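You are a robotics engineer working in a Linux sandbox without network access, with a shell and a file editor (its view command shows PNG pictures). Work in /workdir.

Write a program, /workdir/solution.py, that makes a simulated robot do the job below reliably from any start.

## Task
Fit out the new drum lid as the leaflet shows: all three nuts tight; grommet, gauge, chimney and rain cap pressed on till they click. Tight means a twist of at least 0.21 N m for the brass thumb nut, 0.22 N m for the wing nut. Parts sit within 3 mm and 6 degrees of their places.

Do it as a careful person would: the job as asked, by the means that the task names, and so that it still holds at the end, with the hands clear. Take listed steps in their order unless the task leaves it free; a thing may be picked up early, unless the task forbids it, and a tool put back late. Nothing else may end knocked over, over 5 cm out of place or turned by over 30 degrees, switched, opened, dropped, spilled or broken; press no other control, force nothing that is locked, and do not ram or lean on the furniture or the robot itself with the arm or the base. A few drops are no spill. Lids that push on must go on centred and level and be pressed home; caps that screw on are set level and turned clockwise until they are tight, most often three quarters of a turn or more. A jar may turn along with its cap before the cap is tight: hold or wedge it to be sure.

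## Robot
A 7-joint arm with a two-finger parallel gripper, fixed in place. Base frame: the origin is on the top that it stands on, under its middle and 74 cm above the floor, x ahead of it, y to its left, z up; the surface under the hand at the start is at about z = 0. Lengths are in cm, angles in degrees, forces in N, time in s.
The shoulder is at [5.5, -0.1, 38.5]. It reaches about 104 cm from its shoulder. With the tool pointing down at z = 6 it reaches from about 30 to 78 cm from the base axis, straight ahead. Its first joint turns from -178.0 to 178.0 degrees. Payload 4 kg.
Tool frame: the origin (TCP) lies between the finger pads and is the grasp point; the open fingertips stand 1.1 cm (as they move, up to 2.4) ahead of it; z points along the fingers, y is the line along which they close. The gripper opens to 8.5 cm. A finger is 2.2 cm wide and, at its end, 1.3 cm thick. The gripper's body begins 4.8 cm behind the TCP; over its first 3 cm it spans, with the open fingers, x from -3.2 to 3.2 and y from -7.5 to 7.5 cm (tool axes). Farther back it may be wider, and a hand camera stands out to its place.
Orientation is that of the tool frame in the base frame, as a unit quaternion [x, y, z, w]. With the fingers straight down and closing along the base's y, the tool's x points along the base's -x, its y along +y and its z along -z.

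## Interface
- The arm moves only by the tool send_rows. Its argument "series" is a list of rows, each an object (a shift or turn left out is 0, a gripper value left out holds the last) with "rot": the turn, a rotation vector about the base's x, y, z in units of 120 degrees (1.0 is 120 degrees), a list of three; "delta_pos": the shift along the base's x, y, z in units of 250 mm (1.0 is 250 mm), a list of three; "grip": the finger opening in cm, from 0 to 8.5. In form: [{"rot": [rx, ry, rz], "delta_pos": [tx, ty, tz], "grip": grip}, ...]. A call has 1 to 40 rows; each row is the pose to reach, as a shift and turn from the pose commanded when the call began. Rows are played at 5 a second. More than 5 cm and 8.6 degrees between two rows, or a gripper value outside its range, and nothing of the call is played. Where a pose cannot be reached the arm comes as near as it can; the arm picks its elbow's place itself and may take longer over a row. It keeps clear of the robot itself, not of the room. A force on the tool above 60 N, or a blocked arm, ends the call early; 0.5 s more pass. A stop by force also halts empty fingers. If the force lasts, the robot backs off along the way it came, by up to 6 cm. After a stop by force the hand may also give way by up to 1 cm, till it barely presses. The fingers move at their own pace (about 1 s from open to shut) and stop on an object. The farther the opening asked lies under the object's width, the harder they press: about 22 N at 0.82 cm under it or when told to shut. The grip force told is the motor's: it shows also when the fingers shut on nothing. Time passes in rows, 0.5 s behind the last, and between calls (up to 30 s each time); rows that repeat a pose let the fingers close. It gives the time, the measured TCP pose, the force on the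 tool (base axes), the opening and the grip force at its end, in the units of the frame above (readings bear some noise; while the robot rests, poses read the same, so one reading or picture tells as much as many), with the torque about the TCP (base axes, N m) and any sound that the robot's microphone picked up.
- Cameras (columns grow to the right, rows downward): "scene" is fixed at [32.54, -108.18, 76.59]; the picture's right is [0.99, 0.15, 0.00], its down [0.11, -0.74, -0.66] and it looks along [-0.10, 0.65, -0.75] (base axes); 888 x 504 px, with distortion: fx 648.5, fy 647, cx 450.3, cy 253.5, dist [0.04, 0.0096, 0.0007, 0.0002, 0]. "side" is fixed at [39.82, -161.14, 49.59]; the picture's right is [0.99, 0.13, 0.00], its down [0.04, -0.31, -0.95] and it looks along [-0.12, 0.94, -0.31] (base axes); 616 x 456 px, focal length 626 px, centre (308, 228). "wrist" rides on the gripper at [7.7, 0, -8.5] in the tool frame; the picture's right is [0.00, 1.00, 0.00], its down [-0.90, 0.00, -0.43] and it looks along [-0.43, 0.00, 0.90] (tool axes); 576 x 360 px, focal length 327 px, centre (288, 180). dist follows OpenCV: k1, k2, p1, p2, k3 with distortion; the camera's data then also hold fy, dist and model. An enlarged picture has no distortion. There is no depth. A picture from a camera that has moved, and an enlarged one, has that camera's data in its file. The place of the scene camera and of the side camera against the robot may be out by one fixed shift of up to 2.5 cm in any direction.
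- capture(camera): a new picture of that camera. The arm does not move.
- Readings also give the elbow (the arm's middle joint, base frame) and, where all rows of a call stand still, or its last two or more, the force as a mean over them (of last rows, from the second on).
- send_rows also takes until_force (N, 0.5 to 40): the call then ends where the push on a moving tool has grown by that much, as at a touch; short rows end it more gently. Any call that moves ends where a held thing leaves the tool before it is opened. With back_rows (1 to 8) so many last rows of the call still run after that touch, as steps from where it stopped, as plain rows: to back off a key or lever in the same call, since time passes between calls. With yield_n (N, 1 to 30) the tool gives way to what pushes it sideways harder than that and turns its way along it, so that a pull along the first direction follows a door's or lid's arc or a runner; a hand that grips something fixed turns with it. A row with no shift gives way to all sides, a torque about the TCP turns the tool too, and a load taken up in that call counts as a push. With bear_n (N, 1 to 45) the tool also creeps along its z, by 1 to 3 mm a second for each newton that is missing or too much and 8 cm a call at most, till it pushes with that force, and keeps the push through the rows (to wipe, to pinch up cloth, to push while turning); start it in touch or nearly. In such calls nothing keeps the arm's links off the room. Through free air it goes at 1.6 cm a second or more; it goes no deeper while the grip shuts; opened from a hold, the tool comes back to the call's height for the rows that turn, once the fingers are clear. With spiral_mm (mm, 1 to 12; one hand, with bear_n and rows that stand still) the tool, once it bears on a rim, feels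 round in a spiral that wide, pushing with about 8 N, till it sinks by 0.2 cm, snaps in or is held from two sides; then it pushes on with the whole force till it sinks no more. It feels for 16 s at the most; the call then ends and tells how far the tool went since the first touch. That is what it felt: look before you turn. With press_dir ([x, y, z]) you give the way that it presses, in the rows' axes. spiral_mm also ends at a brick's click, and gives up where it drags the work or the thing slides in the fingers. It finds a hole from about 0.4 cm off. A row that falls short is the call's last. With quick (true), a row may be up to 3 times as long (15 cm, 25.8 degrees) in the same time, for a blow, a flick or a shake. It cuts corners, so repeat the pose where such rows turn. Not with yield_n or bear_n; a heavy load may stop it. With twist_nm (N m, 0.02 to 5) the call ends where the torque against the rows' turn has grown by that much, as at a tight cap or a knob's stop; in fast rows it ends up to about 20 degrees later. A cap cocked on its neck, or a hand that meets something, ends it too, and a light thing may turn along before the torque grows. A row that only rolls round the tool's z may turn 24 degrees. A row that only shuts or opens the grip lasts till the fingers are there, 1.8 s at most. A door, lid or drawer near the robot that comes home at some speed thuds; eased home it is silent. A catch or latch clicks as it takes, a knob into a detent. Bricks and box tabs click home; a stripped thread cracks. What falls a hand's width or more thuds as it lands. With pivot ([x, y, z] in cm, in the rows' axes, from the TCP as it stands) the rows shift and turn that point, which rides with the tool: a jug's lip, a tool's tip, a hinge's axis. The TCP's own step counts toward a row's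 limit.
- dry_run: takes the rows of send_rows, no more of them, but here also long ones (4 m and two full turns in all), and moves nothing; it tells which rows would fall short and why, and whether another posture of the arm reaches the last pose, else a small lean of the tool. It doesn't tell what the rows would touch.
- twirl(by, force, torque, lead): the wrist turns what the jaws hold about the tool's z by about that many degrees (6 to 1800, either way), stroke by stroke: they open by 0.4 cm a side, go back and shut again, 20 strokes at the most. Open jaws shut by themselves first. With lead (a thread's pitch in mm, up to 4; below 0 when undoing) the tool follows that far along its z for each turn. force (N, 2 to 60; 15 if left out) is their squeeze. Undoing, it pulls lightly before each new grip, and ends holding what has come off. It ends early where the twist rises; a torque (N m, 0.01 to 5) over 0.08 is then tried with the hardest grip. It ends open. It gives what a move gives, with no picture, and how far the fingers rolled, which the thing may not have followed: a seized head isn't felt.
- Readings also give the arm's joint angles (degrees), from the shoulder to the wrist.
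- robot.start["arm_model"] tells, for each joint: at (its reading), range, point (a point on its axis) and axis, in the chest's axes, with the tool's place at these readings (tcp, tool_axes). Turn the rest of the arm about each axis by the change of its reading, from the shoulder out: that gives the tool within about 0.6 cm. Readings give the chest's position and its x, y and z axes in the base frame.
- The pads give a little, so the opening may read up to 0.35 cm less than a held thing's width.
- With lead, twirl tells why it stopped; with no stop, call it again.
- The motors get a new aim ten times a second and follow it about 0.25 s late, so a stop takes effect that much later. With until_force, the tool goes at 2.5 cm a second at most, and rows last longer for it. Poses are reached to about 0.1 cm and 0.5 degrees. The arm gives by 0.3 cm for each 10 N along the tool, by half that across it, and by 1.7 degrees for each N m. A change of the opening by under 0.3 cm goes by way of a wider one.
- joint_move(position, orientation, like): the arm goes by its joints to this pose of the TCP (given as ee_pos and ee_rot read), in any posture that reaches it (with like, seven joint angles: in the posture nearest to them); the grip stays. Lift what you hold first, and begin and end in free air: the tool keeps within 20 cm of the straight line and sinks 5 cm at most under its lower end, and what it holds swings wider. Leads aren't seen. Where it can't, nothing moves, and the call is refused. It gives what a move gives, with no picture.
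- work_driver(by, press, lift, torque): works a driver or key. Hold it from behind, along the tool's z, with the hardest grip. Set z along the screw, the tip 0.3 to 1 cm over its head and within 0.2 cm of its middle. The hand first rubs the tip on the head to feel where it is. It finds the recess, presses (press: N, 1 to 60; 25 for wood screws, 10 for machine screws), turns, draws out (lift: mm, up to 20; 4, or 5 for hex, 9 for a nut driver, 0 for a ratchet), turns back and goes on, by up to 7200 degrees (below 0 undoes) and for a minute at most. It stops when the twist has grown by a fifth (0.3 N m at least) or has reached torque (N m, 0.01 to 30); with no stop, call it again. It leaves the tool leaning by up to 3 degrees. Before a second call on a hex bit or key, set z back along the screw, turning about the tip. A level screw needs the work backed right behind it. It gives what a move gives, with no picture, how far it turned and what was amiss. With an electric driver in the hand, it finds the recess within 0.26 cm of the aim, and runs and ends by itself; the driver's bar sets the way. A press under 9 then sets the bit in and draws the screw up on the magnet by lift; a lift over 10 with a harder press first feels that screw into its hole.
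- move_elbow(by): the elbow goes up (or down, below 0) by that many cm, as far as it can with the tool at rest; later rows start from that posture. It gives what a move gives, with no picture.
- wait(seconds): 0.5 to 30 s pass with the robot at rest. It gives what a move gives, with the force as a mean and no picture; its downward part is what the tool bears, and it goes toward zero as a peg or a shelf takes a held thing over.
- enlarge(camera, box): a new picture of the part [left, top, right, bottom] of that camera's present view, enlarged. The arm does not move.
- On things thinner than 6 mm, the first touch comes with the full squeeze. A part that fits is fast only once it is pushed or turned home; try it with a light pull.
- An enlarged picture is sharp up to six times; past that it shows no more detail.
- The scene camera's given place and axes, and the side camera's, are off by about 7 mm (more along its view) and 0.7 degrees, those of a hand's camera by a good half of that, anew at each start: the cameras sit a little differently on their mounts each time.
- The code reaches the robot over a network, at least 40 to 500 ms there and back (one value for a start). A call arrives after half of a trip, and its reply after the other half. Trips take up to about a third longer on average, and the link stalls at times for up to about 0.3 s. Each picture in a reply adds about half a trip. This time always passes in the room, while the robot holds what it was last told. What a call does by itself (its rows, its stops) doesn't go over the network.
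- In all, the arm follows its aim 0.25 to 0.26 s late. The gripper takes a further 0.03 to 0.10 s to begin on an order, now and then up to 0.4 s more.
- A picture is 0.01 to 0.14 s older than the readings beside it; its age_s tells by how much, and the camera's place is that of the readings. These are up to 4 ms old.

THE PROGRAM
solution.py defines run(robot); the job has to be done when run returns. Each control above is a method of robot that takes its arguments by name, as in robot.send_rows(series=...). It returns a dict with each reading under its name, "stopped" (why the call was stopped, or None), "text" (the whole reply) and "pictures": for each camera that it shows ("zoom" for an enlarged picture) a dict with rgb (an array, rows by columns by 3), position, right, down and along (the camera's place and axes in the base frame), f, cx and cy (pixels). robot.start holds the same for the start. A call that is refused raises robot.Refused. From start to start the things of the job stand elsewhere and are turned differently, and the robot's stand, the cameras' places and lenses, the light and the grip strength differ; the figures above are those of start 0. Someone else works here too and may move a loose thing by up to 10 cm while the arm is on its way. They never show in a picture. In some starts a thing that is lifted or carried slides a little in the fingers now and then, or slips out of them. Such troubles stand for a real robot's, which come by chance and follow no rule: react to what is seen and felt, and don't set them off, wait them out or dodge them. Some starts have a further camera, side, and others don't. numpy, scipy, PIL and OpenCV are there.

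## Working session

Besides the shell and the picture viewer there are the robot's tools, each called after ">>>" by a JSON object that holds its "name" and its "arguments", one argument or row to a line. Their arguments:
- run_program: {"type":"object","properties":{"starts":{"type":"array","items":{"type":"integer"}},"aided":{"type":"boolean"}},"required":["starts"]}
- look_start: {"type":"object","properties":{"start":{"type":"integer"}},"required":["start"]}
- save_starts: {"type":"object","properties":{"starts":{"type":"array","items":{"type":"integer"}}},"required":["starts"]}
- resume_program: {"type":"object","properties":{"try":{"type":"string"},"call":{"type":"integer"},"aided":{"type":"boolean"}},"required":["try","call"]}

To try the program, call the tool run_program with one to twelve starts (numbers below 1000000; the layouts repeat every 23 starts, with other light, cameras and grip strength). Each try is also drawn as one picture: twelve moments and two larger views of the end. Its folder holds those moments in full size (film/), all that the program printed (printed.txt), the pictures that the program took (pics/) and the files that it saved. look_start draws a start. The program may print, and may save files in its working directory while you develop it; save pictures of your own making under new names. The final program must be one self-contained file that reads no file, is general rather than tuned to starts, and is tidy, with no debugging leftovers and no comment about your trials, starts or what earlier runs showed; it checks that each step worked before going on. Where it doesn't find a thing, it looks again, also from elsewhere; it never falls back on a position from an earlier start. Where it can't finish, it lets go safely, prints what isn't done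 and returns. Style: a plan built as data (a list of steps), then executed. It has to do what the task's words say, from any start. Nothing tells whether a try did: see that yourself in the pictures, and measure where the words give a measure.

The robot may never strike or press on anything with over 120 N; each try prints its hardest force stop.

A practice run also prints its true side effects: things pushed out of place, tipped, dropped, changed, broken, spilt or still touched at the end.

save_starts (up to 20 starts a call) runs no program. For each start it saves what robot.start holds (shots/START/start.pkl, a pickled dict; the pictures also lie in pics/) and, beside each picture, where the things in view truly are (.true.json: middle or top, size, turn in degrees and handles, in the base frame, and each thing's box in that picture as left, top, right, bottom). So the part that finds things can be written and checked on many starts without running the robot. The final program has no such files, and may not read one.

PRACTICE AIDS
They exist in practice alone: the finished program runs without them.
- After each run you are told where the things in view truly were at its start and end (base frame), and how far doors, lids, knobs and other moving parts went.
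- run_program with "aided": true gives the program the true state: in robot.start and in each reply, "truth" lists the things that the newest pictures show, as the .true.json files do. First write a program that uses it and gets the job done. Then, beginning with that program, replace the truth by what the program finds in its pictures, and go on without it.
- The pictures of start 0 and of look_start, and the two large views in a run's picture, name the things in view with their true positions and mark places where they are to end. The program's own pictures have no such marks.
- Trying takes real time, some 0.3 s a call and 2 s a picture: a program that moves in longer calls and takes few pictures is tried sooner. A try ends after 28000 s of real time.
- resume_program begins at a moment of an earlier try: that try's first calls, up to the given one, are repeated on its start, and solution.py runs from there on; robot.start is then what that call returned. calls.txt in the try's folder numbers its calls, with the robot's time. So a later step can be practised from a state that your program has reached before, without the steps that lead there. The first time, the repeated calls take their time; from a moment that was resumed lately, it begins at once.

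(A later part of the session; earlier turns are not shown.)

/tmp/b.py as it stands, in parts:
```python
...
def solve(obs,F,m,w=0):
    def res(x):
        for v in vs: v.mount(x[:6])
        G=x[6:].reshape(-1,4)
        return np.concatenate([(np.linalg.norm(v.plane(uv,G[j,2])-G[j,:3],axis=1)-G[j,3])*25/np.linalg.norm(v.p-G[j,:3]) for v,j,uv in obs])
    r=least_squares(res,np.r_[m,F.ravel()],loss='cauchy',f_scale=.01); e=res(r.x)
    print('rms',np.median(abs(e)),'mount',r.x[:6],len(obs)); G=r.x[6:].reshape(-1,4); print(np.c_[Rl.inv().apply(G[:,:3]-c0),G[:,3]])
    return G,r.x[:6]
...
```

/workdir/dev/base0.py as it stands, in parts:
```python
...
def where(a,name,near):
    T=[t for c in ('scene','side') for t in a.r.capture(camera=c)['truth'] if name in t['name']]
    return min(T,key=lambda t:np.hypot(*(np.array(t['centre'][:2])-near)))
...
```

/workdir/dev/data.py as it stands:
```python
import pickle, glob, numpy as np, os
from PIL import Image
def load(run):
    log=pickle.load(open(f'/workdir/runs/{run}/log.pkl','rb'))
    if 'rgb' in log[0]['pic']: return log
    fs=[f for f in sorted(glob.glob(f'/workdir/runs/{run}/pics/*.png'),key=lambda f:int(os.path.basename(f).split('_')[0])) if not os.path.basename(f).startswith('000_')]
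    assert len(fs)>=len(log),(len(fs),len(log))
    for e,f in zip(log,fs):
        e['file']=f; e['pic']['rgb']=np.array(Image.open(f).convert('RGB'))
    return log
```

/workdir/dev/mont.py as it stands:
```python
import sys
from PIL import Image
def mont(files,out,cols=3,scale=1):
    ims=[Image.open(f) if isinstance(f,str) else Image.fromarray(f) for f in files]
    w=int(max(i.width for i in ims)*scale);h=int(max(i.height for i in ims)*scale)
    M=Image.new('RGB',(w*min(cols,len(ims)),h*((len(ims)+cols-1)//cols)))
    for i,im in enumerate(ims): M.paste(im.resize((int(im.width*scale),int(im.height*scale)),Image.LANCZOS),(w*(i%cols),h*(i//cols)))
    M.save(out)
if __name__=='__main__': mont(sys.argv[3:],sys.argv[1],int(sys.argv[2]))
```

View /tmp/a.png

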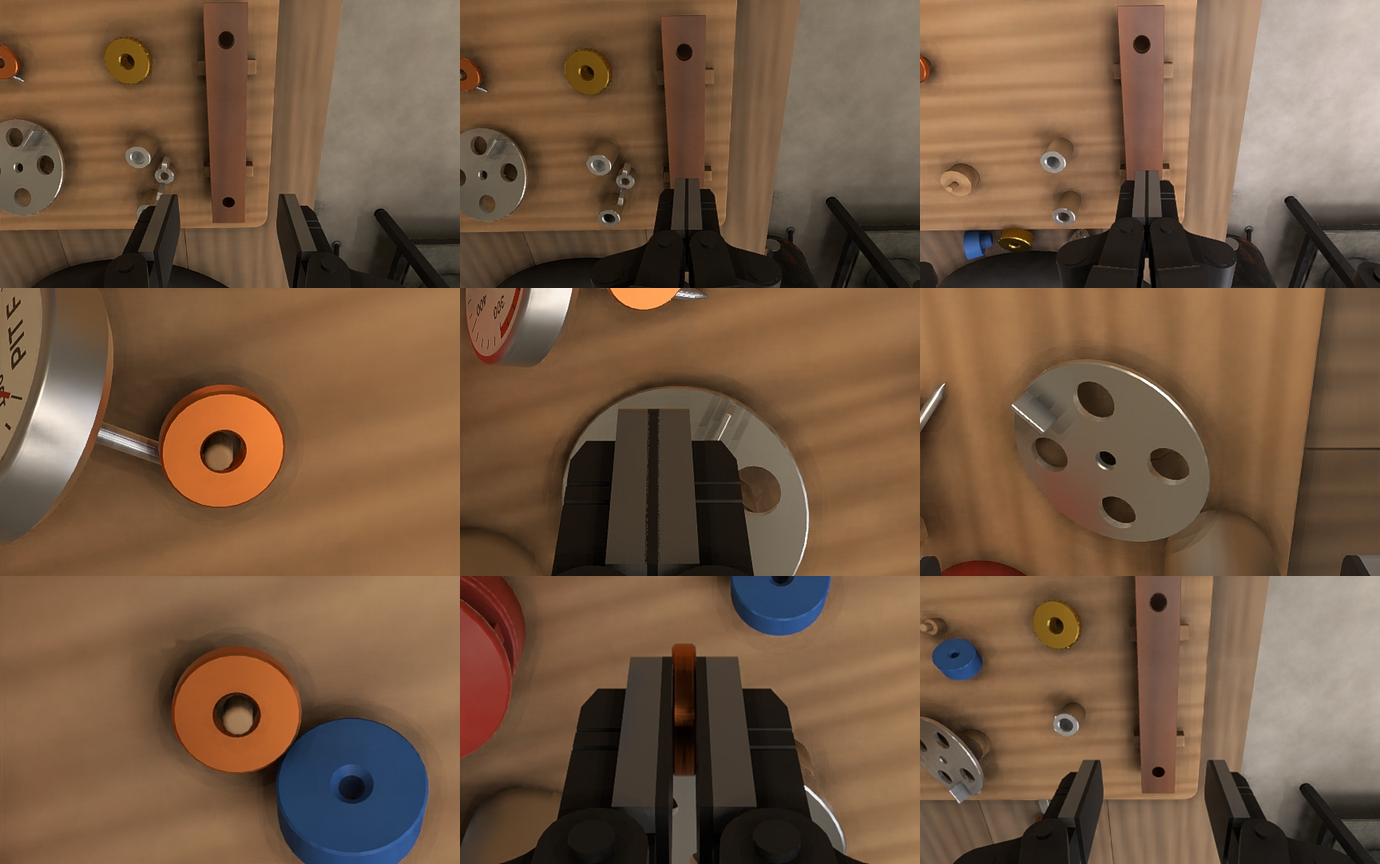

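```bash
cd /workdir; grep -h -B4 "lifted wing" runs/010_start{1,8}/trace.txt | cut -c1-200; grep -h -B4 "lifted thumb" runs/010_start{5,7}/trace.txt | cut -c1-200;  python3 -c "
import pickle,numpy as np
s=pickle.load(open('shots/0/start.pkl','rb')); m=s['arm_model']; P=np.array(m['point'])+s['chest position']; T=np.array(m['tcp'])+s['chest position']
print(P,T); print(np.linalg.norm(P[3]-P[1]),np.linalg.norm(P[5]-P[3]),np.linalg.norm(T-P[5]))
"; grep -l dry_run runs/*/solution.py; grep -h -i -E "reach|short" runs/00[3-9]*/printed.txt | head -30 | cut -c1-250
```

```text
send_rows 7 {} t 75.0 [36.54, -71.16, 4.15] F [-0.05, -0.1, -0.32] [0.01, 0.02, -0.01] g 3.46 0.0 [-82.7, 73.4, -22.1, 64.1, 6.2, 15.4, 31.0]   []
send_rows 3 {} t 76.2 [36.55, -71.17, 4.19] F [-0.12, -0.03, 0.13] [0.01, -0.02, -0.03] g 3.46 0.1 [-82.4, 73.2, -21.6, 64.4, 6.0, 15.0, 30.4]   []
send_rows 2 {} t 77.9 [36.58, -71.24, 4.45] F [-0.34, 0.32, 2.06] [0.0, -0.03, 0.05] g 0.4 22.0 [-82.4, 72.9, -21.6, 64.4, 5.9, 15.0, 30.4]   []
send_rows 5 {} t 79.5 [36.56, -70.95, 13.95] F [-0.2, 0.1, 0.9] [-0.02, -0.03, 0.01] g 0.4 22.3 [-82.5, 63.1, -21.5, 66.5, 4.7, 22.3, 28.2]   []
picture 20 lifted wing
--
send_rows 7 {} t 154.7 [36.49, -71.11, 4.17] F [0.13, -0.35, -0.59] [-0.01, 0.0, -0.01] g 3.47 0.1 [-66.2, 71.0, 14.1, 65.5, -69.2, 26.9, 81.4]   []
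send_rows 3 {} t 156.3 [36.54, -71.2, 4.19] F [-0.04, 0.09, 0.35] [0.01, 0.01, -0.02] g 3.47 0.1 [-66.8, 71.1, 13.3, 65.5, -69.6, 26.9, 82.7]   []
send_rows 2 {} t 158.1 [36.57, -71.28, 4.41] F [-0.14, 0.19, 1.76] [0.0, -0.02, 0.0] g 0.39 26.0 [-66.9, 70.9, 13.2, 65.5, -69.7, 26.9, 82.8]   []
send_rows 5 {} t 160.1 [36.39, -71.01, 14.01] F [-0.1, 0.2, -0.9] [0.03, 0.0, 0.0] g 0.39 26.1 [-63.5, 61.8, 20.5, 67.7, -63.7, 35.0, 72.8]   []
picture 32 lifted wing
send_rows 7 {} t 44.9 [36.31, -62.07, 3.92] F [0.34, -0.06, -0.04] [-0.01, 0.01, -0.02] g 4.93 0.0 [-63.5, 75.9, 2.3, 40.1, -2.6, 64.0, 5.3]   []
send_rows 3 {} t 46.1 [36.37, -61.89, 3.84] F [-0.29, -0.12, 0.02] [-0.03, 0.01, 0.02] g 4.93 0.1 [-63.3, 75.7, 2.3, 40.8, -2.6, 63.5, 5.2]   []
send_rows 2 {} t 47.6 [36.37, -61.88, 3.84] F [0.16, 0.03, 0.24] [0.02, 0.01, 0.01] g 2.8 42.0 [-63.3, 75.7, 2.4, 40.8, -2.7, 63.5, 4.7]   []
send_rows 5 {} t 49.2 [36.41, -61.91, 13.86] F [-0.8, -1.1, -0.5] [0.04, 0.0, -0.04] g 2.8 42.3 [-63.2, 67.9, 2.6, 39.7, -2.6, 72.5, 4.6]   []
picture 14 lifted thumb
--
send_rows 6 {} t 107.9 [36.43, -61.86, 3.89] F [0.09, -0.32, -0.35] [0.01, -0.01, 0.0] g 4.92 0.0 [-77.9, 85.9, -61.5, 39.6, -114.7, -75.8, 162.5]   []
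send_rows 3 {} t 109.3 [36.39, -61.88, 3.85] F [0.0, -0.07, 0.07] [-0.02, 0.0, -0.01] g 4.92 0.0 [-78.3, 85.9, -61.8, 39.9, -114.9, -75.4, 162.6]   []
send_rows 2 {} t 111.0 [36.35, -61.88, 3.83] F [0.05, -0.11, 0.13] [0.01, -0.01, 0.02] g 2.65 28.0 [-78.0, 86.2, -61.9, 38.7, -115.2, -76.2, 163.4]   []
send_rows 5 {} t 112.8 [36.57, -61.88, 13.88] F [-0.9, 0.6, -1.0] [0.0, 0.03, 0.02] g 2.65 28.1 [-77.7, 78.5, -64.3, 37.6, -117.8, -84.2, 164.2]   []
picture 24 lifted thumb
[[ 5.990e+00  2.000e-02  2.563e+01]
 [ 5.470e+00 -1.100e-01  3.846e+01]
 [ 6.830e+00 -8.180e+00  5.786e+01]
 [ 9.440e+00 -1.597e+01  7.723e+01]
 [ 1.321e+01 -3.418e+01  6.780e+01]
 [ 1.482e+01 -4.350e+01  6.302e+01]
 [ 1.484e+01 -4.350e+01  4.627e+01]] [ 14.84 -43.5   32.07]
42.076280729170925 31.44470384659395 30.95000646203486
runs/003_start0/solution.py
wing -135 would fall short: row 6 (row 6: joint 4 at its end (1 is at the shoulder); short by 6.9 cm and 13.0 degrees; no clear posture reaches the last pose from here; it does with the tool turned by [-21.0, -21.0, 0.0] degrees about the base axes)
wing -55 would fall short: row 6 (row 6: joint 4 at its end (1 is at the shoulder); short by 7.0 cm and 0.0 degrees; no clear posture reaches the last pose from here; it does with the tool turned by [-25.0, -17.0, 0.0] degrees about the base axes)
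wing 35 would fall short: row 6 (row 6: joint 4 at its end (1 is at the shoulder); short by 7.1 cm and 16.0 degrees; no clear posture reaches the last pose from here; it does with the tool turned by [-25.0, -17.0, 0.0] degrees about the base axes)
wingup -135 would fall short: row 5 (row 5: joint 4 at its end (1 is at the shoulder); short by 6.5 cm and 14.0 degrees; no clear posture reaches the last pose from here; it does with the tool turned by [-21.0, -21.0, 0.0] degrees about the base axes
wingup -55 would fall short: row 5 (row 5: joint 4 at its end (1 is at the shoulder); short by 6.5 cm and 0.0 degrees; no clear posture reaches the last pose from here; it does with the tool turned by [-25.0, -17.0, 0.0] degrees about the base axes)
wingup 35 would fall short: row 5 (row 5: joint 4 at its end (1 is at the shoulder); short by 6.7 cm and 17.0 degrees; no clear posture reaches the last pose from here; it does with the tool turned by [-25.0, -17.0, 0.0] degrees about the base axes)
wingup2 -135 would fall short: row 4, 5 (row 4: joint 4 at its end (1 is at the shoulder); short by 0.6 cm and 1.0 degrees; no clear posture reaches the last pose from here; it does with the tool turned by [-21.0, -21.0, 0.0] degrees about the base a
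wingup2 -55 would fall short: row 4, 5 (row 4: joint 4 at its end (1 is at the shoulder); short by 0.7 cm and 0.0 degrees; no clear posture reaches the last pose from here; it does with the tool turned by [-25.0, -17.0, 0.0] degrees about the base ax
wingup2 35 would fall short: row 4, 5 (row 4: joint 4 at its end (1 is at the shoulder); short by 0.8 cm and 2.0 degrees; no clear posture reaches the last pose from here; it does with the tool turned by [-25.0, -17.0, 0.0] degrees about the base axe
gauge -135 every row is in reach
gauge -55 every row is in reach
gauge 35 every row is in reach
gaugeup -135 every row is in reach
gaugeup -55 every row is in reach
gaugeup 35 every row is in reach
nut -135 would fall short: row 5 (row 5: joint 4 at its end (1 is at the shoulder); short by 2.1 cm and 4.0 degrees; no clear posture reaches the last pose from here; it does with the tool turned by [-11.0, -11.0, 0.0] degrees about the base axes)
nut -55 would fall short: row 5 (row 5: joint 4 at its end (1 is at the shoulder); short by 2.1 cm and 0.0 degrees; no clear posture reaches the last pose from here; it does with the tool turned by [-12.0, -9.0, 0.0] degrees about the base axes)
nut 35 would fall short: row 5 (row 5: joint 4 at its end (1 is at the shoulder); short by 2.4 cm and 6.0 degrees; no clear posture reaches the last pose from here; it does with the tool turned by [-12.0, -9.0, 0.0] degrees about the base axes)
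collar -135 every row is in reach
collar -55 every row is in reach
collar 35 every row is in reach
collarup -135 every row is in reach
collarup -55 every row is in reach
collarup 35 every row is in reach
stud -135 every row is in reach
stud -55 every row is in reach
stud 35 every row is in reach
studup -135 every row is in reach
studup -55 every row is in reach
studup 35 every row is in reach
```

```bash
cd /workdir/dev; cat > p1_geometry.py <<'EOF'
"""Fit out a drum lid: find each part with the hand camera, carry it to its place and fasten it.

Lengths are in cm, angles in degrees, forces in N and torques in N m.
"""
import itertools
from dataclasses import dataclass
from functools import cached_property

import cv2
import numpy as np
from scipy import ndimage
from scipy.spatial.transform import Rotation

UP = np.array([0.0, 0.0, 1.0])


class Trouble(Exception):
    """An attempt did not work out."""


# ------------------------------------------------------------------ geometry

def length(v):
    return np.linalg.norm(v, axis=-1)


def unit(v):
    return v / np.maximum(length(v), 1e-9)[..., None]


def turn(rotvec):
    return Rotation.from_rotvec(rotvec, degrees=True).as_matrix()


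def spin(angle):
    return turn(UP * angle)


def pitch(angle):
    return turn([0.0, angle, 0.0])


def rotvec_of(matrix):
    return Rotation.from_matrix(matrix).as_rotvec(degrees=True)


def angle_between(a, b):
    return float(np.degrees(np.arccos(np.clip(unit(a) @ unit(b), -1, 1))))


def swing(a, b):
    """The shortest turn that takes direction a to direction b, as a rotation vector."""
    return unit(np.cross(a, b)) * angle_between(a, b)


def wrap(angle, period=360.0):
    return (angle + period / 2) % period - period / 2


def bearing(v):
    return float(np.degrees(np.arctan2(v[1], v[0])))


def at_height(p, z):
    return np.array([p[0], p[1], z], float)


class Pose:
    """A place and a set of axes. Calling it takes points from its frame to the parent frame."""

    def __init__(self, place=(0, 0, 0), axes=np.eye(3)):
        self.place, self.axes = np.array(place, float), np.array(axes, float)

    def __call__(self, points):
        return np.asarray(points, float) @ self.axes.T + self.place

    def __matmul__(self, other):
        return Pose(self(other.place), self.axes @ other.axes)

    def local(self, points):
        return (np.asarray(points, float) - self.place) @ self.axes

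    def inverse(self):
        return Pose(-self.place @ self.axes, self.axes.T)

    def shifted(self, by):
        return Pose(self.place + by, self.axes)

    def raised(self, by):
        return self.shifted(UP * by)

    def turned(self, rotvec, pivot):
        rotation = turn(rotvec)
        return Pose(pivot + rotation @ (self.place - pivot), rotation @ self.axes)

    @property
    def tilt(self):
        return angle_between(self.axes[:, 2], UP)


EOF
cat > p2_shapes.py <<'EOF'
# ------------------------------------------------------------------ shapes

def line(a, b, step):
    """Points along a straight edge, each followed by the edge's direction."""
    a, b = np.array(a, float), np.array(b, float)
    count = max(1, int(round(length(b - a) / step)))
    points = a + (b - a) * ((np.arange(count) + 0.5) / count)[:, None]
    return np.hstack([points, np.tile(unit(b - a), (count, 1))])


def ring(radius, z, at=(0, 0), step=0.15, arc=(0, 360)):
    """Points along a level circle, each followed by the circle's direction."""
    first, last = np.radians(arc)
    count = max(6, int((last - first) * radius / step))
    angle = first + (last - first) * (np.arange(count) + 0.5) / count
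    c, s, zero = np.cos(angle), np.sin(angle), np.zeros(count)
    return np.stack([at[0] + radius * c, at[1] + radius * s, zero + z, -s, c, zero], axis=1)


class Solid:
    """A section (u, z), either turned about an upright axis or drawn out to a thickness."""
    CELL = 0.025

    def __init__(self, section, at=(0, 0), thickness=None, angle=0.0):
        self.section, self.thickness = np.array(section, float), thickness
        self.frame = Pose([*at, 0], spin(angle))
        self.sides = list(zip(self.section, np.roll(self.section, -1, axis=0)))
        self.corner = self.section.min(axis=0) - 4 * self.CELL
        cells = np.round((self.section - self.corner) / self.CELL).astype(np.int32)
        filled = cv2.fillPoly(np.zeros(cells.max(axis=0)[::-1] + 5, np.uint8), [cells], 1)
        self.core = cv2.erode(filled, np.ones((5, 5), np.uint8)) > 0

    def contains(self, points):
        x, y, z = np.moveaxis(self.frame.local(points), -1, 0)
        u = np.hypot(x, y) if self.thickness is None else x
        row, column = (np.clip((v - low) / self.CELL + 0.5, 0, size - 1).astype(int)
                       for v, low, size in zip((z, u), self.corner[::-1], self.core.shape))
        inside = self.core[row, column]
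        return inside if self.thickness is None else inside & (abs(y) < self.thickness / 2 - 0.04)

    def skin(self, step):
        """Points all over the surface."""
        outline = np.vstack([line([a[0], 0, a[1]], [b[0], 0, b[1]], step)[:, :3] for a, b in self.sides])
        outline = np.vstack([outline, np.insert(self.section, 1, 0, axis=1)])
        if self.thickness is None:
            return self.frame(np.vstack([ring(u, z, step=step)[:, :3] for u, _, z in outline]))
        across = np.linspace(-0.5, 0.5, int(self.thickness / step) + 2) * self.thickness
        return self.frame(np.vstack([outline + [0, y, 0] for y in across]))

    def creases(self, step):
        """The sharp edges."""
        if self.thickness is None:
            return [ring(u, z, self.frame.place, step) for u, z in self.section if u > 0]
        half = self.thickness / 2
        ends = [([a[0], y, a[1]], [b[0], y, b[1]]) for a, b in self.sides for y in (-half, half)]
        ends += [([u, -half, z], [u, half, z]) for u, z in self.section]
        return [line(*self.frame(pair), step) for pair in ends]

    def limbs(self, eye, step):
        """The lines along which a turned wall curves out of sight."""
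        if self.thickness is not None:
            return []
        eye, found = self.frame.local(eye), []
        for (r0, z0), (r1, z1) in self.sides:
            if z1 - z0 > 0.25:
                cosine = (r0 + (r1 - r0) / (z1 - z0) * (eye[2] - z0)) / (length(eye[:2]) + 1e-9)
                for sign in (-1, 1) if abs(cosine) < 0.95 else ():
                    angle = np.arctan2(eye[1], eye[0]) + sign * np.arccos(cosine)
                    c, s = np.cos(angle), np.sin(angle)
                    found.append(line(*self.frame([[r0 * c, r0 * s, z0], [r1 * c, r1 * s, z1]]), step))
        return found


class Shape:
    """What a thing looks like: solids, further marks on them, a colour and its symmetry."""

    def __init__(self, colour, solids, marks=(), smooth=(), step=0.15, period=0, reversible=False):
        self.colour, self.step, self.period, self.reversible = colour, step, period, reversible
        self.sharp, self.solids = list(solids), [*solids, *smooth]
        self.edges = np.vstack([*marks, *(edge for solid in solids for edge in solid.creases(step))])
        self.skin = np.vstack([solid.skin(0.2) for solid in self.solids])
        self.low, self.high = self.skin.min(axis=0), self.skin.max(axis=0)
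        self.middle, self.size = (self.low + self.high) / 2, float(max(self.high - self.low))
        self.specks = self.skin[np.random.default_rng(0).integers(len(self.skin), size=200)]

    def hides(self, points, eye):
        """Which of the points lie behind this shape as seen from the eye."""
        towards = unit(eye - points) + 1e-9
        crossings = np.stack([(self.low - points) / towards, (self.high - points) / towards])
        enter = np.maximum(crossings.min(axis=0).max(axis=1), 0.0)
        leave = crossings.max(axis=0).min(axis=1)
        hidden, near = np.zeros(len(points), bool), leave > enter + 0.05
        steps = np.linspace(enter[near], leave[near], 48, axis=1)
        trail = points[near, None] + steps[..., None] * towards[near, None]
        for solid in self.solids:
            hidden[near] |= solid.contains(trail).any(axis=1)
        return hidden

    def outline(self, eye):
        return np.vstack([self.edges, *(limb for solid in self.sharp for limb in solid.limbs(eye, self.step))])


def tube(inner, outer, low, high, at=(0, 0)):
    return Solid([(inner, low), (outer, low), (outer, high), (inner, high)], at)


def block(width, depth, height):
    return Solid([(-width / 2, 0), (width / 2, 0), (width / 2, height), (-width / 2, height)], thickness=depth)


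def around(radius, angles, at=(0, 0)):
    return [(at[0] + radius * np.cos(a), at[1] + radius * np.sin(a)) for a in np.radians(angles)]


LID_TOP = 4.5
LONG_STUDS, SHORT_STUD = [(-5.8, 0.0), (5.8, 0.0)], (0.0, -8.3)
GAUGE_HOLE, COLLAR = (6.0, 7.6), (-5.8, 7.6)
DRUM_HEAD = Solid([(0, 0), (16, 0), (16, 2.6), (15.4, 3.9), (14, LID_TOP), (0, LID_TOP)])
WING = [(0.6, 0.3), (1.1, 0.45), (1.9, 1.55), (1.68, 2.2), (1.1, 2.2), (0.6, 1.2)]

LID_RIM = Shape("black", [], [ring(15.9, 3.0, step=0.6)], [DRUM_HEAD])
LID = Shape("black", [tube(2.25, 2.63, LID_TOP, 6.0, COLLAR),
                      *(Solid([(0, 4.5), (0.4, 4.5), (0.4, 9.8), (0.3, 9.9), (0, 9.9)], at) for at in LONG_STUDS),
                      Solid([(0, 4.5), (0.3, 4.5), (0.3, 6.9), (0.2, 7.0), (0, 7.0)], SHORT_STUD)],
            [ring(0.73, LID_TOP, at) for at in [GAUGE_HOLE, *around(2.3, [45, 135, 225, 315], SHORT_STUD)]],
            [DRUM_HEAD], period=360)
BOARD = Shape("wood", [block(27, 31, 1.0)], step=0.6, period=180)
SPACER = Shape("steel", [Solid([(0.46, 0.1), (0.56, 0), (0.9, 0), (0.9, 2.4), (0.56, 2.4), (0.46, 2.3)])],
               reversible=True)
BAR = Shape("brown", [block(15.6, 2.6, 1.6)], [ring(0.52, z, at) for at in LONG_STUDS for z in (0, 1.6)],
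            step=0.3, period=180, reversible=True)
THUMB_NUT = Shape("brass", [Solid([(0.42, 0.1), (0.52, 0), (0.9, 0), (0.9, 0.5), (1.43, 0.5), (1.43, 1.5),
                                   (0.52, 1.5), (0.42, 1.4)])])
DISC = Shape("steel", [tube(0.38, 3.7, 0, 0.3),
                       Solid([(2.2, 0.3), (3.7, 0.3), (3.7, 1.3), (2.2, 1.3)], thickness=0.3, angle=-45)],
             [ring(0.75, z, at) for at in around(2.3, [0, 90, 180, 270]) for z in (0, 0.3)], period=360)
WASHER = Shape("copper", [tube(0.4, 1.1, 0, 0.4)], reversible=True)
WING_NUT = Shape("steel", [Solid([(0.3, 0.1), (0.4, 0), (0.72, 0), (0.72, 1.2), (0.4, 1.2), (0.3, 1.1)]),
                           *(Solid(WING, thickness=0.35, angle=angle) for angle in (0, 180))],
                 step=0.12, period=180)
GROMMET = Shape("blue", [Solid([(0.25, 0), (0.65, 0), (0.65, 0.8), (1.3, 0.8), (1.3, 2.0), (0.38, 2.0),
                                (0.25, 1.85)])])
GAUGE = Shape("steel", [Solid([(0, 0), (0.2, 0.4), (0.2, 5.0), (2.33, 5.0), (2.33, 6.1), (0, 6.1)])],
              [ring(2.15, 6.1)])
CHIMNEY = Shape("steel", [tube(1.9, 2.2, 0, 7.0)], step=0.2, reversible=True)
RAIN_CAP = Shape("red", [tube(2.25, 2.65, 0, 1.6), Solid([(0, 2.8), (2.8, 2.8), (2.8, 3.0), (0, 4.0)])], step=0.2)


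class Body:
    """A thing in the room, together with whatever has been fitted to it."""

    def __init__(self, shape, pose=None):
        self.shape, self.pose, self.fitted = shape, pose, []

    def at(self, pose):
        twin = Body(self.shape, pose)
        twin.fitted = self.fitted
        return twin

    def pieces(self):
        return [(self.shape, self.pose), *((part.shape, self.pose @ part.pose) for part in self.fitted)]

    @property
    def middle(self):
        return self.pose(self.shape.middle)

    def skin(self):
        return np.vstack([pose(shape.skin) for shape, pose in self.pieces()])

    def outline(self, eye, others=()):
        """The edge points that can be seen from the eye, and the edges' directions there."""
        edges = [(shape.outline(pose.local(eye)), pose) for shape, pose in self.pieces()]
        points = np.vstack([pose(edge[:, :3]) for edge, pose in edges])
        directions = np.vstack([edge[:, 3:] @ pose.axes.T for edge, pose in edges])
        for body in (self, *others):
            for shape, pose in body.pieces():
                seen = ~shape.hides(pose.local(points), pose.local(eye))
                points, directions = points[seen], directions[seen]
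        return points, directions


EOF
cat > p3_vision.py <<'EOF'
# ------------------------------------------------------------------ vision

# Hue range (degrees), saturation range and brightness range, the last against the picture's median.
COLOURS = {
    "black": ((-180, 180), (0.0, 0.35), (0.0, 0.9)),
    "steel": ((-180, 180), (0.0, 0.25), (0.0, 9.0)),
    "wood": ((15, 45), (0.25, 0.7), (0.7, 9.0)),
    "brown": ((-10, 24), (0.2, 0.8), (0.3, 1.5)),
    "brass": ((36, 70), (0.12, 1.0), (0.4, 9.0)),
    "copper": ((12, 34), (0.6, 1.0), (0.5, 9.0)),
    "blue": ((-170, -120), (0.35, 1.0), (0.2, 9.0)),
    "red": ((-15, 14), (0.5, 1.0), (0.4, 9.0)),
}


class Camera:
    """What is learnt about a camera: how it sits on its mount, and its colour cast."""

    def __init__(self):
        self.mount, self.cast = np.zeros(6), np.ones(3, np.float32)


class View:
    """One picture, with the hand's pose and opening if the fingers may show in it."""

    def __init__(self, picture, camera, hand=None):
        self.camera, self.hand, self.image = camera, hand, np.asarray(picture["rgb"], np.float32)
        axes = np.array([picture["right"], picture["down"], picture["along"]], float).T
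        self.nominal = Pose(picture["position"], Rotation.from_matrix(axes).as_matrix())
        self.focal = np.array([picture["f"], picture.get("fy", picture["f"])], float)
        self.centre = np.array([picture["cx"], picture["cy"]], float) - 0.5
        if picture.get("dist") is not None:
            matrix = np.array([[self.focal[0], 0, self.centre[0]], [0, self.focal[1], self.centre[1]], [0, 0, 1]])
            self.image = cv2.undistort(self.image, matrix, np.array(picture["dist"], float))
        self.maps = {}

    @property
    def pose(self):
        return self.nominal @ Pose(self.camera.mount[:3], turn(self.camera.mount[3:]))

    def project(self, points):
        local = self.pose.local(points)
        return local[..., :2] / np.maximum(local[..., 2:], 0.1) * self.focal + self.centre

    def rays(self, pixels):
        flat = (pixels - self.centre) / self.focal
        return np.concatenate([flat, np.ones_like(flat[..., :1])], axis=-1) @ self.pose.axes.T

    def pixel_size(self, points):
        return np.maximum(self.pose.local(points)[..., 2], 0.1) / self.focal[0]

    def shows(self, points):
        """Which points lie within the picture and clear of the fingers."""
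        pixels = self.project(points)
        seen = ((pixels > 3) & (pixels < np.array(self.image.shape[1::-1]) - 4)).all(axis=-1)
        if self.hand:
            tool, opening = self.hand
            eye, local = tool.local(self.pose.place), tool.local(points)
            for x in (-1.2, 0.0, 1.2):
                share = (eye[0] - x) / np.maximum(eye[0] - local[..., 0], 1e-6)
                _, y, z = np.moveaxis(eye + share[..., None] * (local - eye), -1, 0)
                seen &= (share > 1) | (z > fingertip(opening) + 0.1) | (abs(y) < opening / 2 - 0.05)
        return seen

    def normals(self, points, directions):
        along = unit(self.project(points + 0.01 * directions) - self.project(points))
        return np.stack([-along[:, 1], along[:, 0]], axis=1)

    def sample(self, image, pixels):
        return cv2.remap(image, pixels.astype(np.float32), None, cv2.INTER_LINEAR)

    def evidence(self, colour, zoom):
        """Per pixel of the shrunk picture: an edge's doubled direction (two channels) and the colour's presence."""
        if (colour, zoom) not in self.maps:
            image = cv2.resize(self.image, None, fx=zoom, fy=zoom, interpolation=cv2.INTER_AREA) / self.camera.cast
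            soft = np.log(cv2.GaussianBlur(image, (0, 0), 0.6) + 30)
            dx, dy = (cv2.Sobel(soft, -1, *order) / 8 for order in ((1, 0), (0, 1)))
            xx, yy, xy = ((a * b).mean(axis=2) for a, b in ((dx, dx), (dy, dy), (dx, dy)))
            edges = np.dstack([xx - yy, 2 * xy]) / (xx + yy + 0.035 ** 2)[..., None]
            hue, saturation, value = np.moveaxis(cv2.cvtColor(image, cv2.COLOR_RGB2HSV), -1, 0)
            levels = zip((wrap(hue), saturation, value / np.median(value)), COLOURS[colour])
            present = np.all([(low <= level) & (level <= high) for level, (low, high) in levels], axis=0)
            grid = np.dstack(np.meshgrid(*(np.arange(n) for n in image.shape[1::-1])))
            free = self.shows(self.pose.place + 100 * self.rays((grid + 0.5) / zoom - 0.5))
            maps = np.dstack([edges, present]) * (free | (self.hand is None))[..., None]
            self.maps[colour, zoom] = cv2.GaussianBlur(maps.astype(np.float32), (0, 0), 0.8)
        return self.maps[colour, zoom]

    def stencil(self, body, grain):
        """The evidence at about grain cm per pixel, and the pixels and weights at which the body should show in it."""
        zoom = min(1.0, 2.0 ** (round(2 * np.log2(self.pixel_size(body.middle) / grain)) / 2))
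        points, directions = body.outline(self.pose.place)
        u, v = self.normals(points, directions).T
        specks = body.pose(body.shape.specks)
        weights = np.vstack([np.stack([u * u - v * v, 2 * u * v, 0 * u], axis=1) / (len(points) + 20),
                             np.tile([0, 0, 0.3 / len(specks)], (len(specks), 1))])
        pixels = (self.project(np.vstack([points, specks])) + 0.5) * zoom - 0.5
        return self.evidence(body.shape.colour, zoom), zoom, pixels, weights

    def score(self, body, grain):
        evidence, _, pixels, weights = self.stencil(body, grain)
        return float((self.sample(evidence, pixels[None])[0] * weights).sum())

    def colouring(self, body):
        """The share of the body's area that has its colour."""
        specks = body.pose(body.shape.specks)
        pixels = self.project(specks[self.shows(specks)])
        if len(pixels) == 0:
            return 0.0
        return float(self.sample(self.evidence(body.shape.colour, 1.0), pixels[None])[0, :, 2].mean())

    def slide(self, body, reach, grain):
        """Slide the body's outline level by up to reach cm. Gives the best score and the body there."""
        evidence, zoom, pixels, weights = self.stencil(body, grain)
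        cells = np.round(np.clip(pixels, -300, 1200)).astype(int)
        margin = int(np.ceil(reach * zoom / self.pixel_size(body.middle)))
        low, size = cells.min(axis=0), np.ptp(cells, axis=0) + 1
        template = np.zeros((size[1], size[0], 3), np.float32)
        np.add.at(template, tuple((cells - low).T[::-1]), weights)
        window = cv2.warpAffine(evidence, np.float32([[1, 0, margin - low[0]], [0, 1, margin - low[1]]]),
                                tuple(int(n) for n in size + 2 * margin), flags=cv2.INTER_NEAREST)
        _, score, _, spot = cv2.minMaxLoc(cv2.matchTemplate(window, template, cv2.TM_CCORR))
        ray = self.rays(self.project(body.middle) + (np.array(spot) - margin) / zoom)
        place = self.pose.place + ray * (body.middle[2] - self.pose.place[2]) / ray[2]
        return score, body.at(body.pose.shifted(place - body.middle))

    def match(self, body, window, others):
        """For each visible edge point: the point, its normal, the edge found near it and that edge's strength."""
        points, directions = body.outline(self.pose.place, others)
        seen = self.shows(points)
        points, directions = points[seen], directions[seen]
        pixels, normals = self.project(points), self.normals(points, directions)
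        if len(points) == 0:
            return points, normals, pixels, np.zeros(0)
        step = np.maximum(window / self.pixel_size(points), 2.0)[:, None] / 8
        across = pixels[:, None] + (step * np.arange(-14, 15))[..., None] * normals[:, None]
        along = (np.maximum(step, 0.7) * normals[:, ::-1] * [1, -1])[:, None]
        strips = np.log(np.stack([self.sample(self.image, across + k * along) for k in (-2, -1, 0, 1, 2)]) + 30)
        blur = max(1.2, 0.6 / float(np.median(step)))
        slope = ndimage.gaussian_filter1d(strips.mean(axis=0), blur, axis=1, order=1)
        contrast = length(slope) * blur * 1.45
        before, here, after = contrast[:, 5:-7], contrast[:, 6:-6], contrast[:, 7:-5]
        strength = np.where((here >= before) & (here > after), here ** 2 / (here ** 2 + 0.05 ** 2), 0.0)
        best = (strength * np.exp(-(np.arange(-8, 9) / 8) ** 2)).argmax(axis=1)
        before, here, after, strength = (a[np.arange(len(best)), best] for a in (before, here, after, strength))
        offset = best - 8 + np.clip((before - after) / (2 * (before - 2 * here + after) - 1e-9), -1, 1)
        return points, normals, pixels + offset[:, None] * step * normals, strength


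def refine(views, body, leeway, others=(), frame=np.eye(3), windows=(0.3, 0.2, 0.12, 0.08, 0.06), mount_leeway=None):
    """Fit the body's pose to the edges in the views. Gives the share of its outline that is borne out, and the body.

    leeway tells how far it may shift along and turn about the frame's axes. With mount_leeway
    the camera's seat on its mount is fitted as well.
    """
    camera, pivot = views[0].camera, body.middle
    mount = camera.mount.copy()
    spread = np.array([*leeway, *(mount_leeway or [0] * 6)], float)
    free = np.flatnonzero(spread)

    def placed(state):
        change = np.zeros(12)
        change[free] = state * spread[free]
        camera.mount = mount + change[6:]
        return body.pose.turned(frame @ change[3:6], pivot).shifted(frame @ change[:3])

    def misses(state):
        motion = placed(state) @ matched.inverse()
        return np.concatenate([((view.project(motion(points)) - found) * normals).sum(axis=1)
                               for view, (points, normals, found, _) in zip(views, matches)])

    state = np.zeros(len(free))
    for window in windows:
        matched = placed(state)
        matches = [view.match(body.at(matched), window, others) for view in views]
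        strength = np.concatenate([match[3] for match in matches])
        if len(strength) < 12:
            return 0.0, body
        size = np.concatenate([view.pixel_size(match[0]) for view, match in zip(views, matches)])
        noise = np.hypot(0.3, 0.015 / size)
        for _ in range(4):
            miss = misses(state)
            slopes = np.stack([misses(state + 1e-4 * e) - miss for e in np.eye(len(state))], axis=1) * 1e4
            tolerance = np.maximum(noise, window / 4 / size)
            weight = strength / (1 + (miss / tolerance) ** 2) / noise ** 2 * min(1.0, 40 * len(views) / len(miss))
            state = state - np.linalg.solve((slopes.T * weight) @ slopes + np.eye(len(state)),
                                            slopes.T @ (weight * miss) + state)
    quality = np.mean(strength * np.exp(-0.5 * (misses(state) / (1.5 * noise)) ** 2))
    return float(quality), body.at(placed(state))


EOF
cat > p4_stub.py <<'EOF'
def fingertip(opening):
    return np.sqrt(5.7 ** 2 - (opening / 2 - 0.6) ** 2) - 3.3
EOF
cat > lib.py <<'EOF'
import sys, time, pickle
for f in ('p1_geometry','p2_shapes','p3_vision','p4_stub'): exec(compile(open(f'/workdir/dev/{f}.py').read(),f,'exec'))
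from data import load
from mont import mont
np.set_printoptions(suppress=True,precision=2,linewidth=170)
def mkview(e,cam): return View(e['pic'],cam,(Pose(e['p'],Rotation.from_quat(e['q']).as_matrix()),e['grip']) if e.get('cam','wrist')=='wrist' else None)
def draw(v,bodies,others=(),k=2,crop=None):
    im=cv2.resize(v.image,None,fx=k,fy=k,interpolation=cv2.INTER_CUBIC).clip(0,255).astype(np.uint8)
    for b in bodies:
        P,_=b.outline(v.pose.place,others); P=P[v.shows(P)]
        for u in (v.project(P)+.5)*k-.5: cv2.circle(im,tuple(int(x) for x in np.round(u*16)),14,(0,255,0),-1,cv2.LINE_AA,4)
    if crop is not None:
        c=(v.project(bodies[0].middle)*k).astype(int); h=int(crop/v.pixel_size(bodies[0].middle)*k)
        im=cv2.resize(cv2.getRectSubPix(im,(2*h,2*h),tuple(map(float,c))),(400,400),interpolation=cv2.INTER_AREA)
    return im
def tru(e,name): return [t for t in e['truth'] or [] if name in t['name']]
EOF
cat > t1.py <<'EOF'
from lib import *
M={}
for s in range(1,9):
    L=load(f'010_start{s}'); cam=Camera(); V=[mkview(e,cam) for e in L if e['tag']=='lid']; t0=time.time()
    sc,rim=V[1].slide(Body(LID_RIM,Pose([17,-36,0])),8,.3)
    c=[V[1].slide(Body(LID,Pose(rim.pose.place,spin(a))),1.2,.15) for a in range(0,360,4)]
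    c.sort(key=lambda x:-x[0]); lid=c[0][1]
    print(s,'rim',round(sc,2),rim.pose.place,[(round(x[0],2),round(bearing(x[1].pose.axes[:,0]))) for x in c[:5]],round(time.time()-t0,1))
    q,lid=refine(V,lid,[1,1,.2,0,0,3],windows=(1.0,.7,.5,.3,.2,.12,.1),mount_leeway=[.5]*6)
    print('   q',round(q,2),lid.pose.place,round(bearing(lid.pose.axes[:,0]),1),tru(L[0],'lid')[0]['yaw'],cam.mount,round(time.time()-t0,1))
    M[s]=(cam.mount,lid.pose.place,lid.pose.axes)
    if s in(1,8): mont([draw(v,[lid]) for v in V],f'/tmp/l{s}.png',2,.8)
pickle.dump(M,open('/tmp/M.pkl','wb'))
EOF
python3 t1.py
```

```text
1 rim 0.53 [ 13.7  -28.36   0.  ] [(0.25, -36), (0.25, -4), (0.24, 152), (0.24, 20), (0.23, 0)] 2.0
   q 0.06 [ 13.2  -27.74  -0.03] -36.8 -46.0 [-0.37 -0.02 -0.16 -0.12  0.27 -0.01] 2.8
2 rim 0.6 [ 14.11 -32.92   0.  ] [(0.59, -44), (0.53, -48), (0.52, -52), (0.49, -40), (0.47, -56)] 2.0
   q 0.44 [ 14.6  -34.81  -0.15] -45.1 -45.0 [ 0.49 -0.02 -0.22  0.18 -0.02  0.08] 2.9
3 rim 0.48 [ 12.91 -29.01   0.  ] [(0.46, -52), (0.46, -56), (0.44, -60), (0.36, -48), (0.36, -64)] 2.1
   q 0.15 [ 13.04 -30.71  -0.02] -52.3 -44.0 [-0.44 -0.07 -0.53 -0.24  0.77  0.25] 2.8
4 rim 0.58 [ 13.8  -32.44   0.  ] [(0.57, -36), (0.56, -40), (0.56, -44), (0.53, -48), (0.51, -32)] 2.0
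   q 0.54 [ 14.8  -33.72   0.01] -39.6 -40.0 [-0.04  0.3   0.35  0.22 -0.22  0.12] 2.9
5 rim 0.56 [ 14.47 -28.05   0.  ] [(0.26, -88), (0.26, 32), (0.26, -92), (0.25, 44), (0.25, 40)] 2.2
   q 0.08 [ 14.79 -29.37  -0.03] -87.7 -49.0 [-0.01 -0.05 -0.53 -0.07  0.13 -0.01] 3.0
6 rim 0.56 [ 12.93 -30.97   0.  ] [(0.54, -56), (0.53, -60), (0.51, -52), (0.51, -64), (0.49, -48)] 2.3
   q 0.26 [ 13.43 -32.83  -0.01] -52.8 -46.0 [-0.1   0.22 -0.2   0.28  0.21  0.2 ] 3.3
7 rim 0.59 [ 14.97 -31.53   0.  ] [(0.56, -60), (0.52, -56), (0.48, -64), (0.45, -52), (0.41, -48)] 2.3
   q 0.25 [ 14.93 -33.42  -0.13] -56.6 -51.0 [-0.16  0.05 -0.55 -0.08  0.1   0.09] 3.3
8 rim 0.61 [ 13.91 -31.31   0.  ] [(0.56, -48), (0.54, -52), (0.52, -56), (0.5, -44), (0.47, -40)] 2.3
   q 0.29 [ 14.51 -33.1   -0.02] -47.7 -44.0 [-0.11 -0.03 -0.06 -0.03 -0.22 -0.18] 3.1
```

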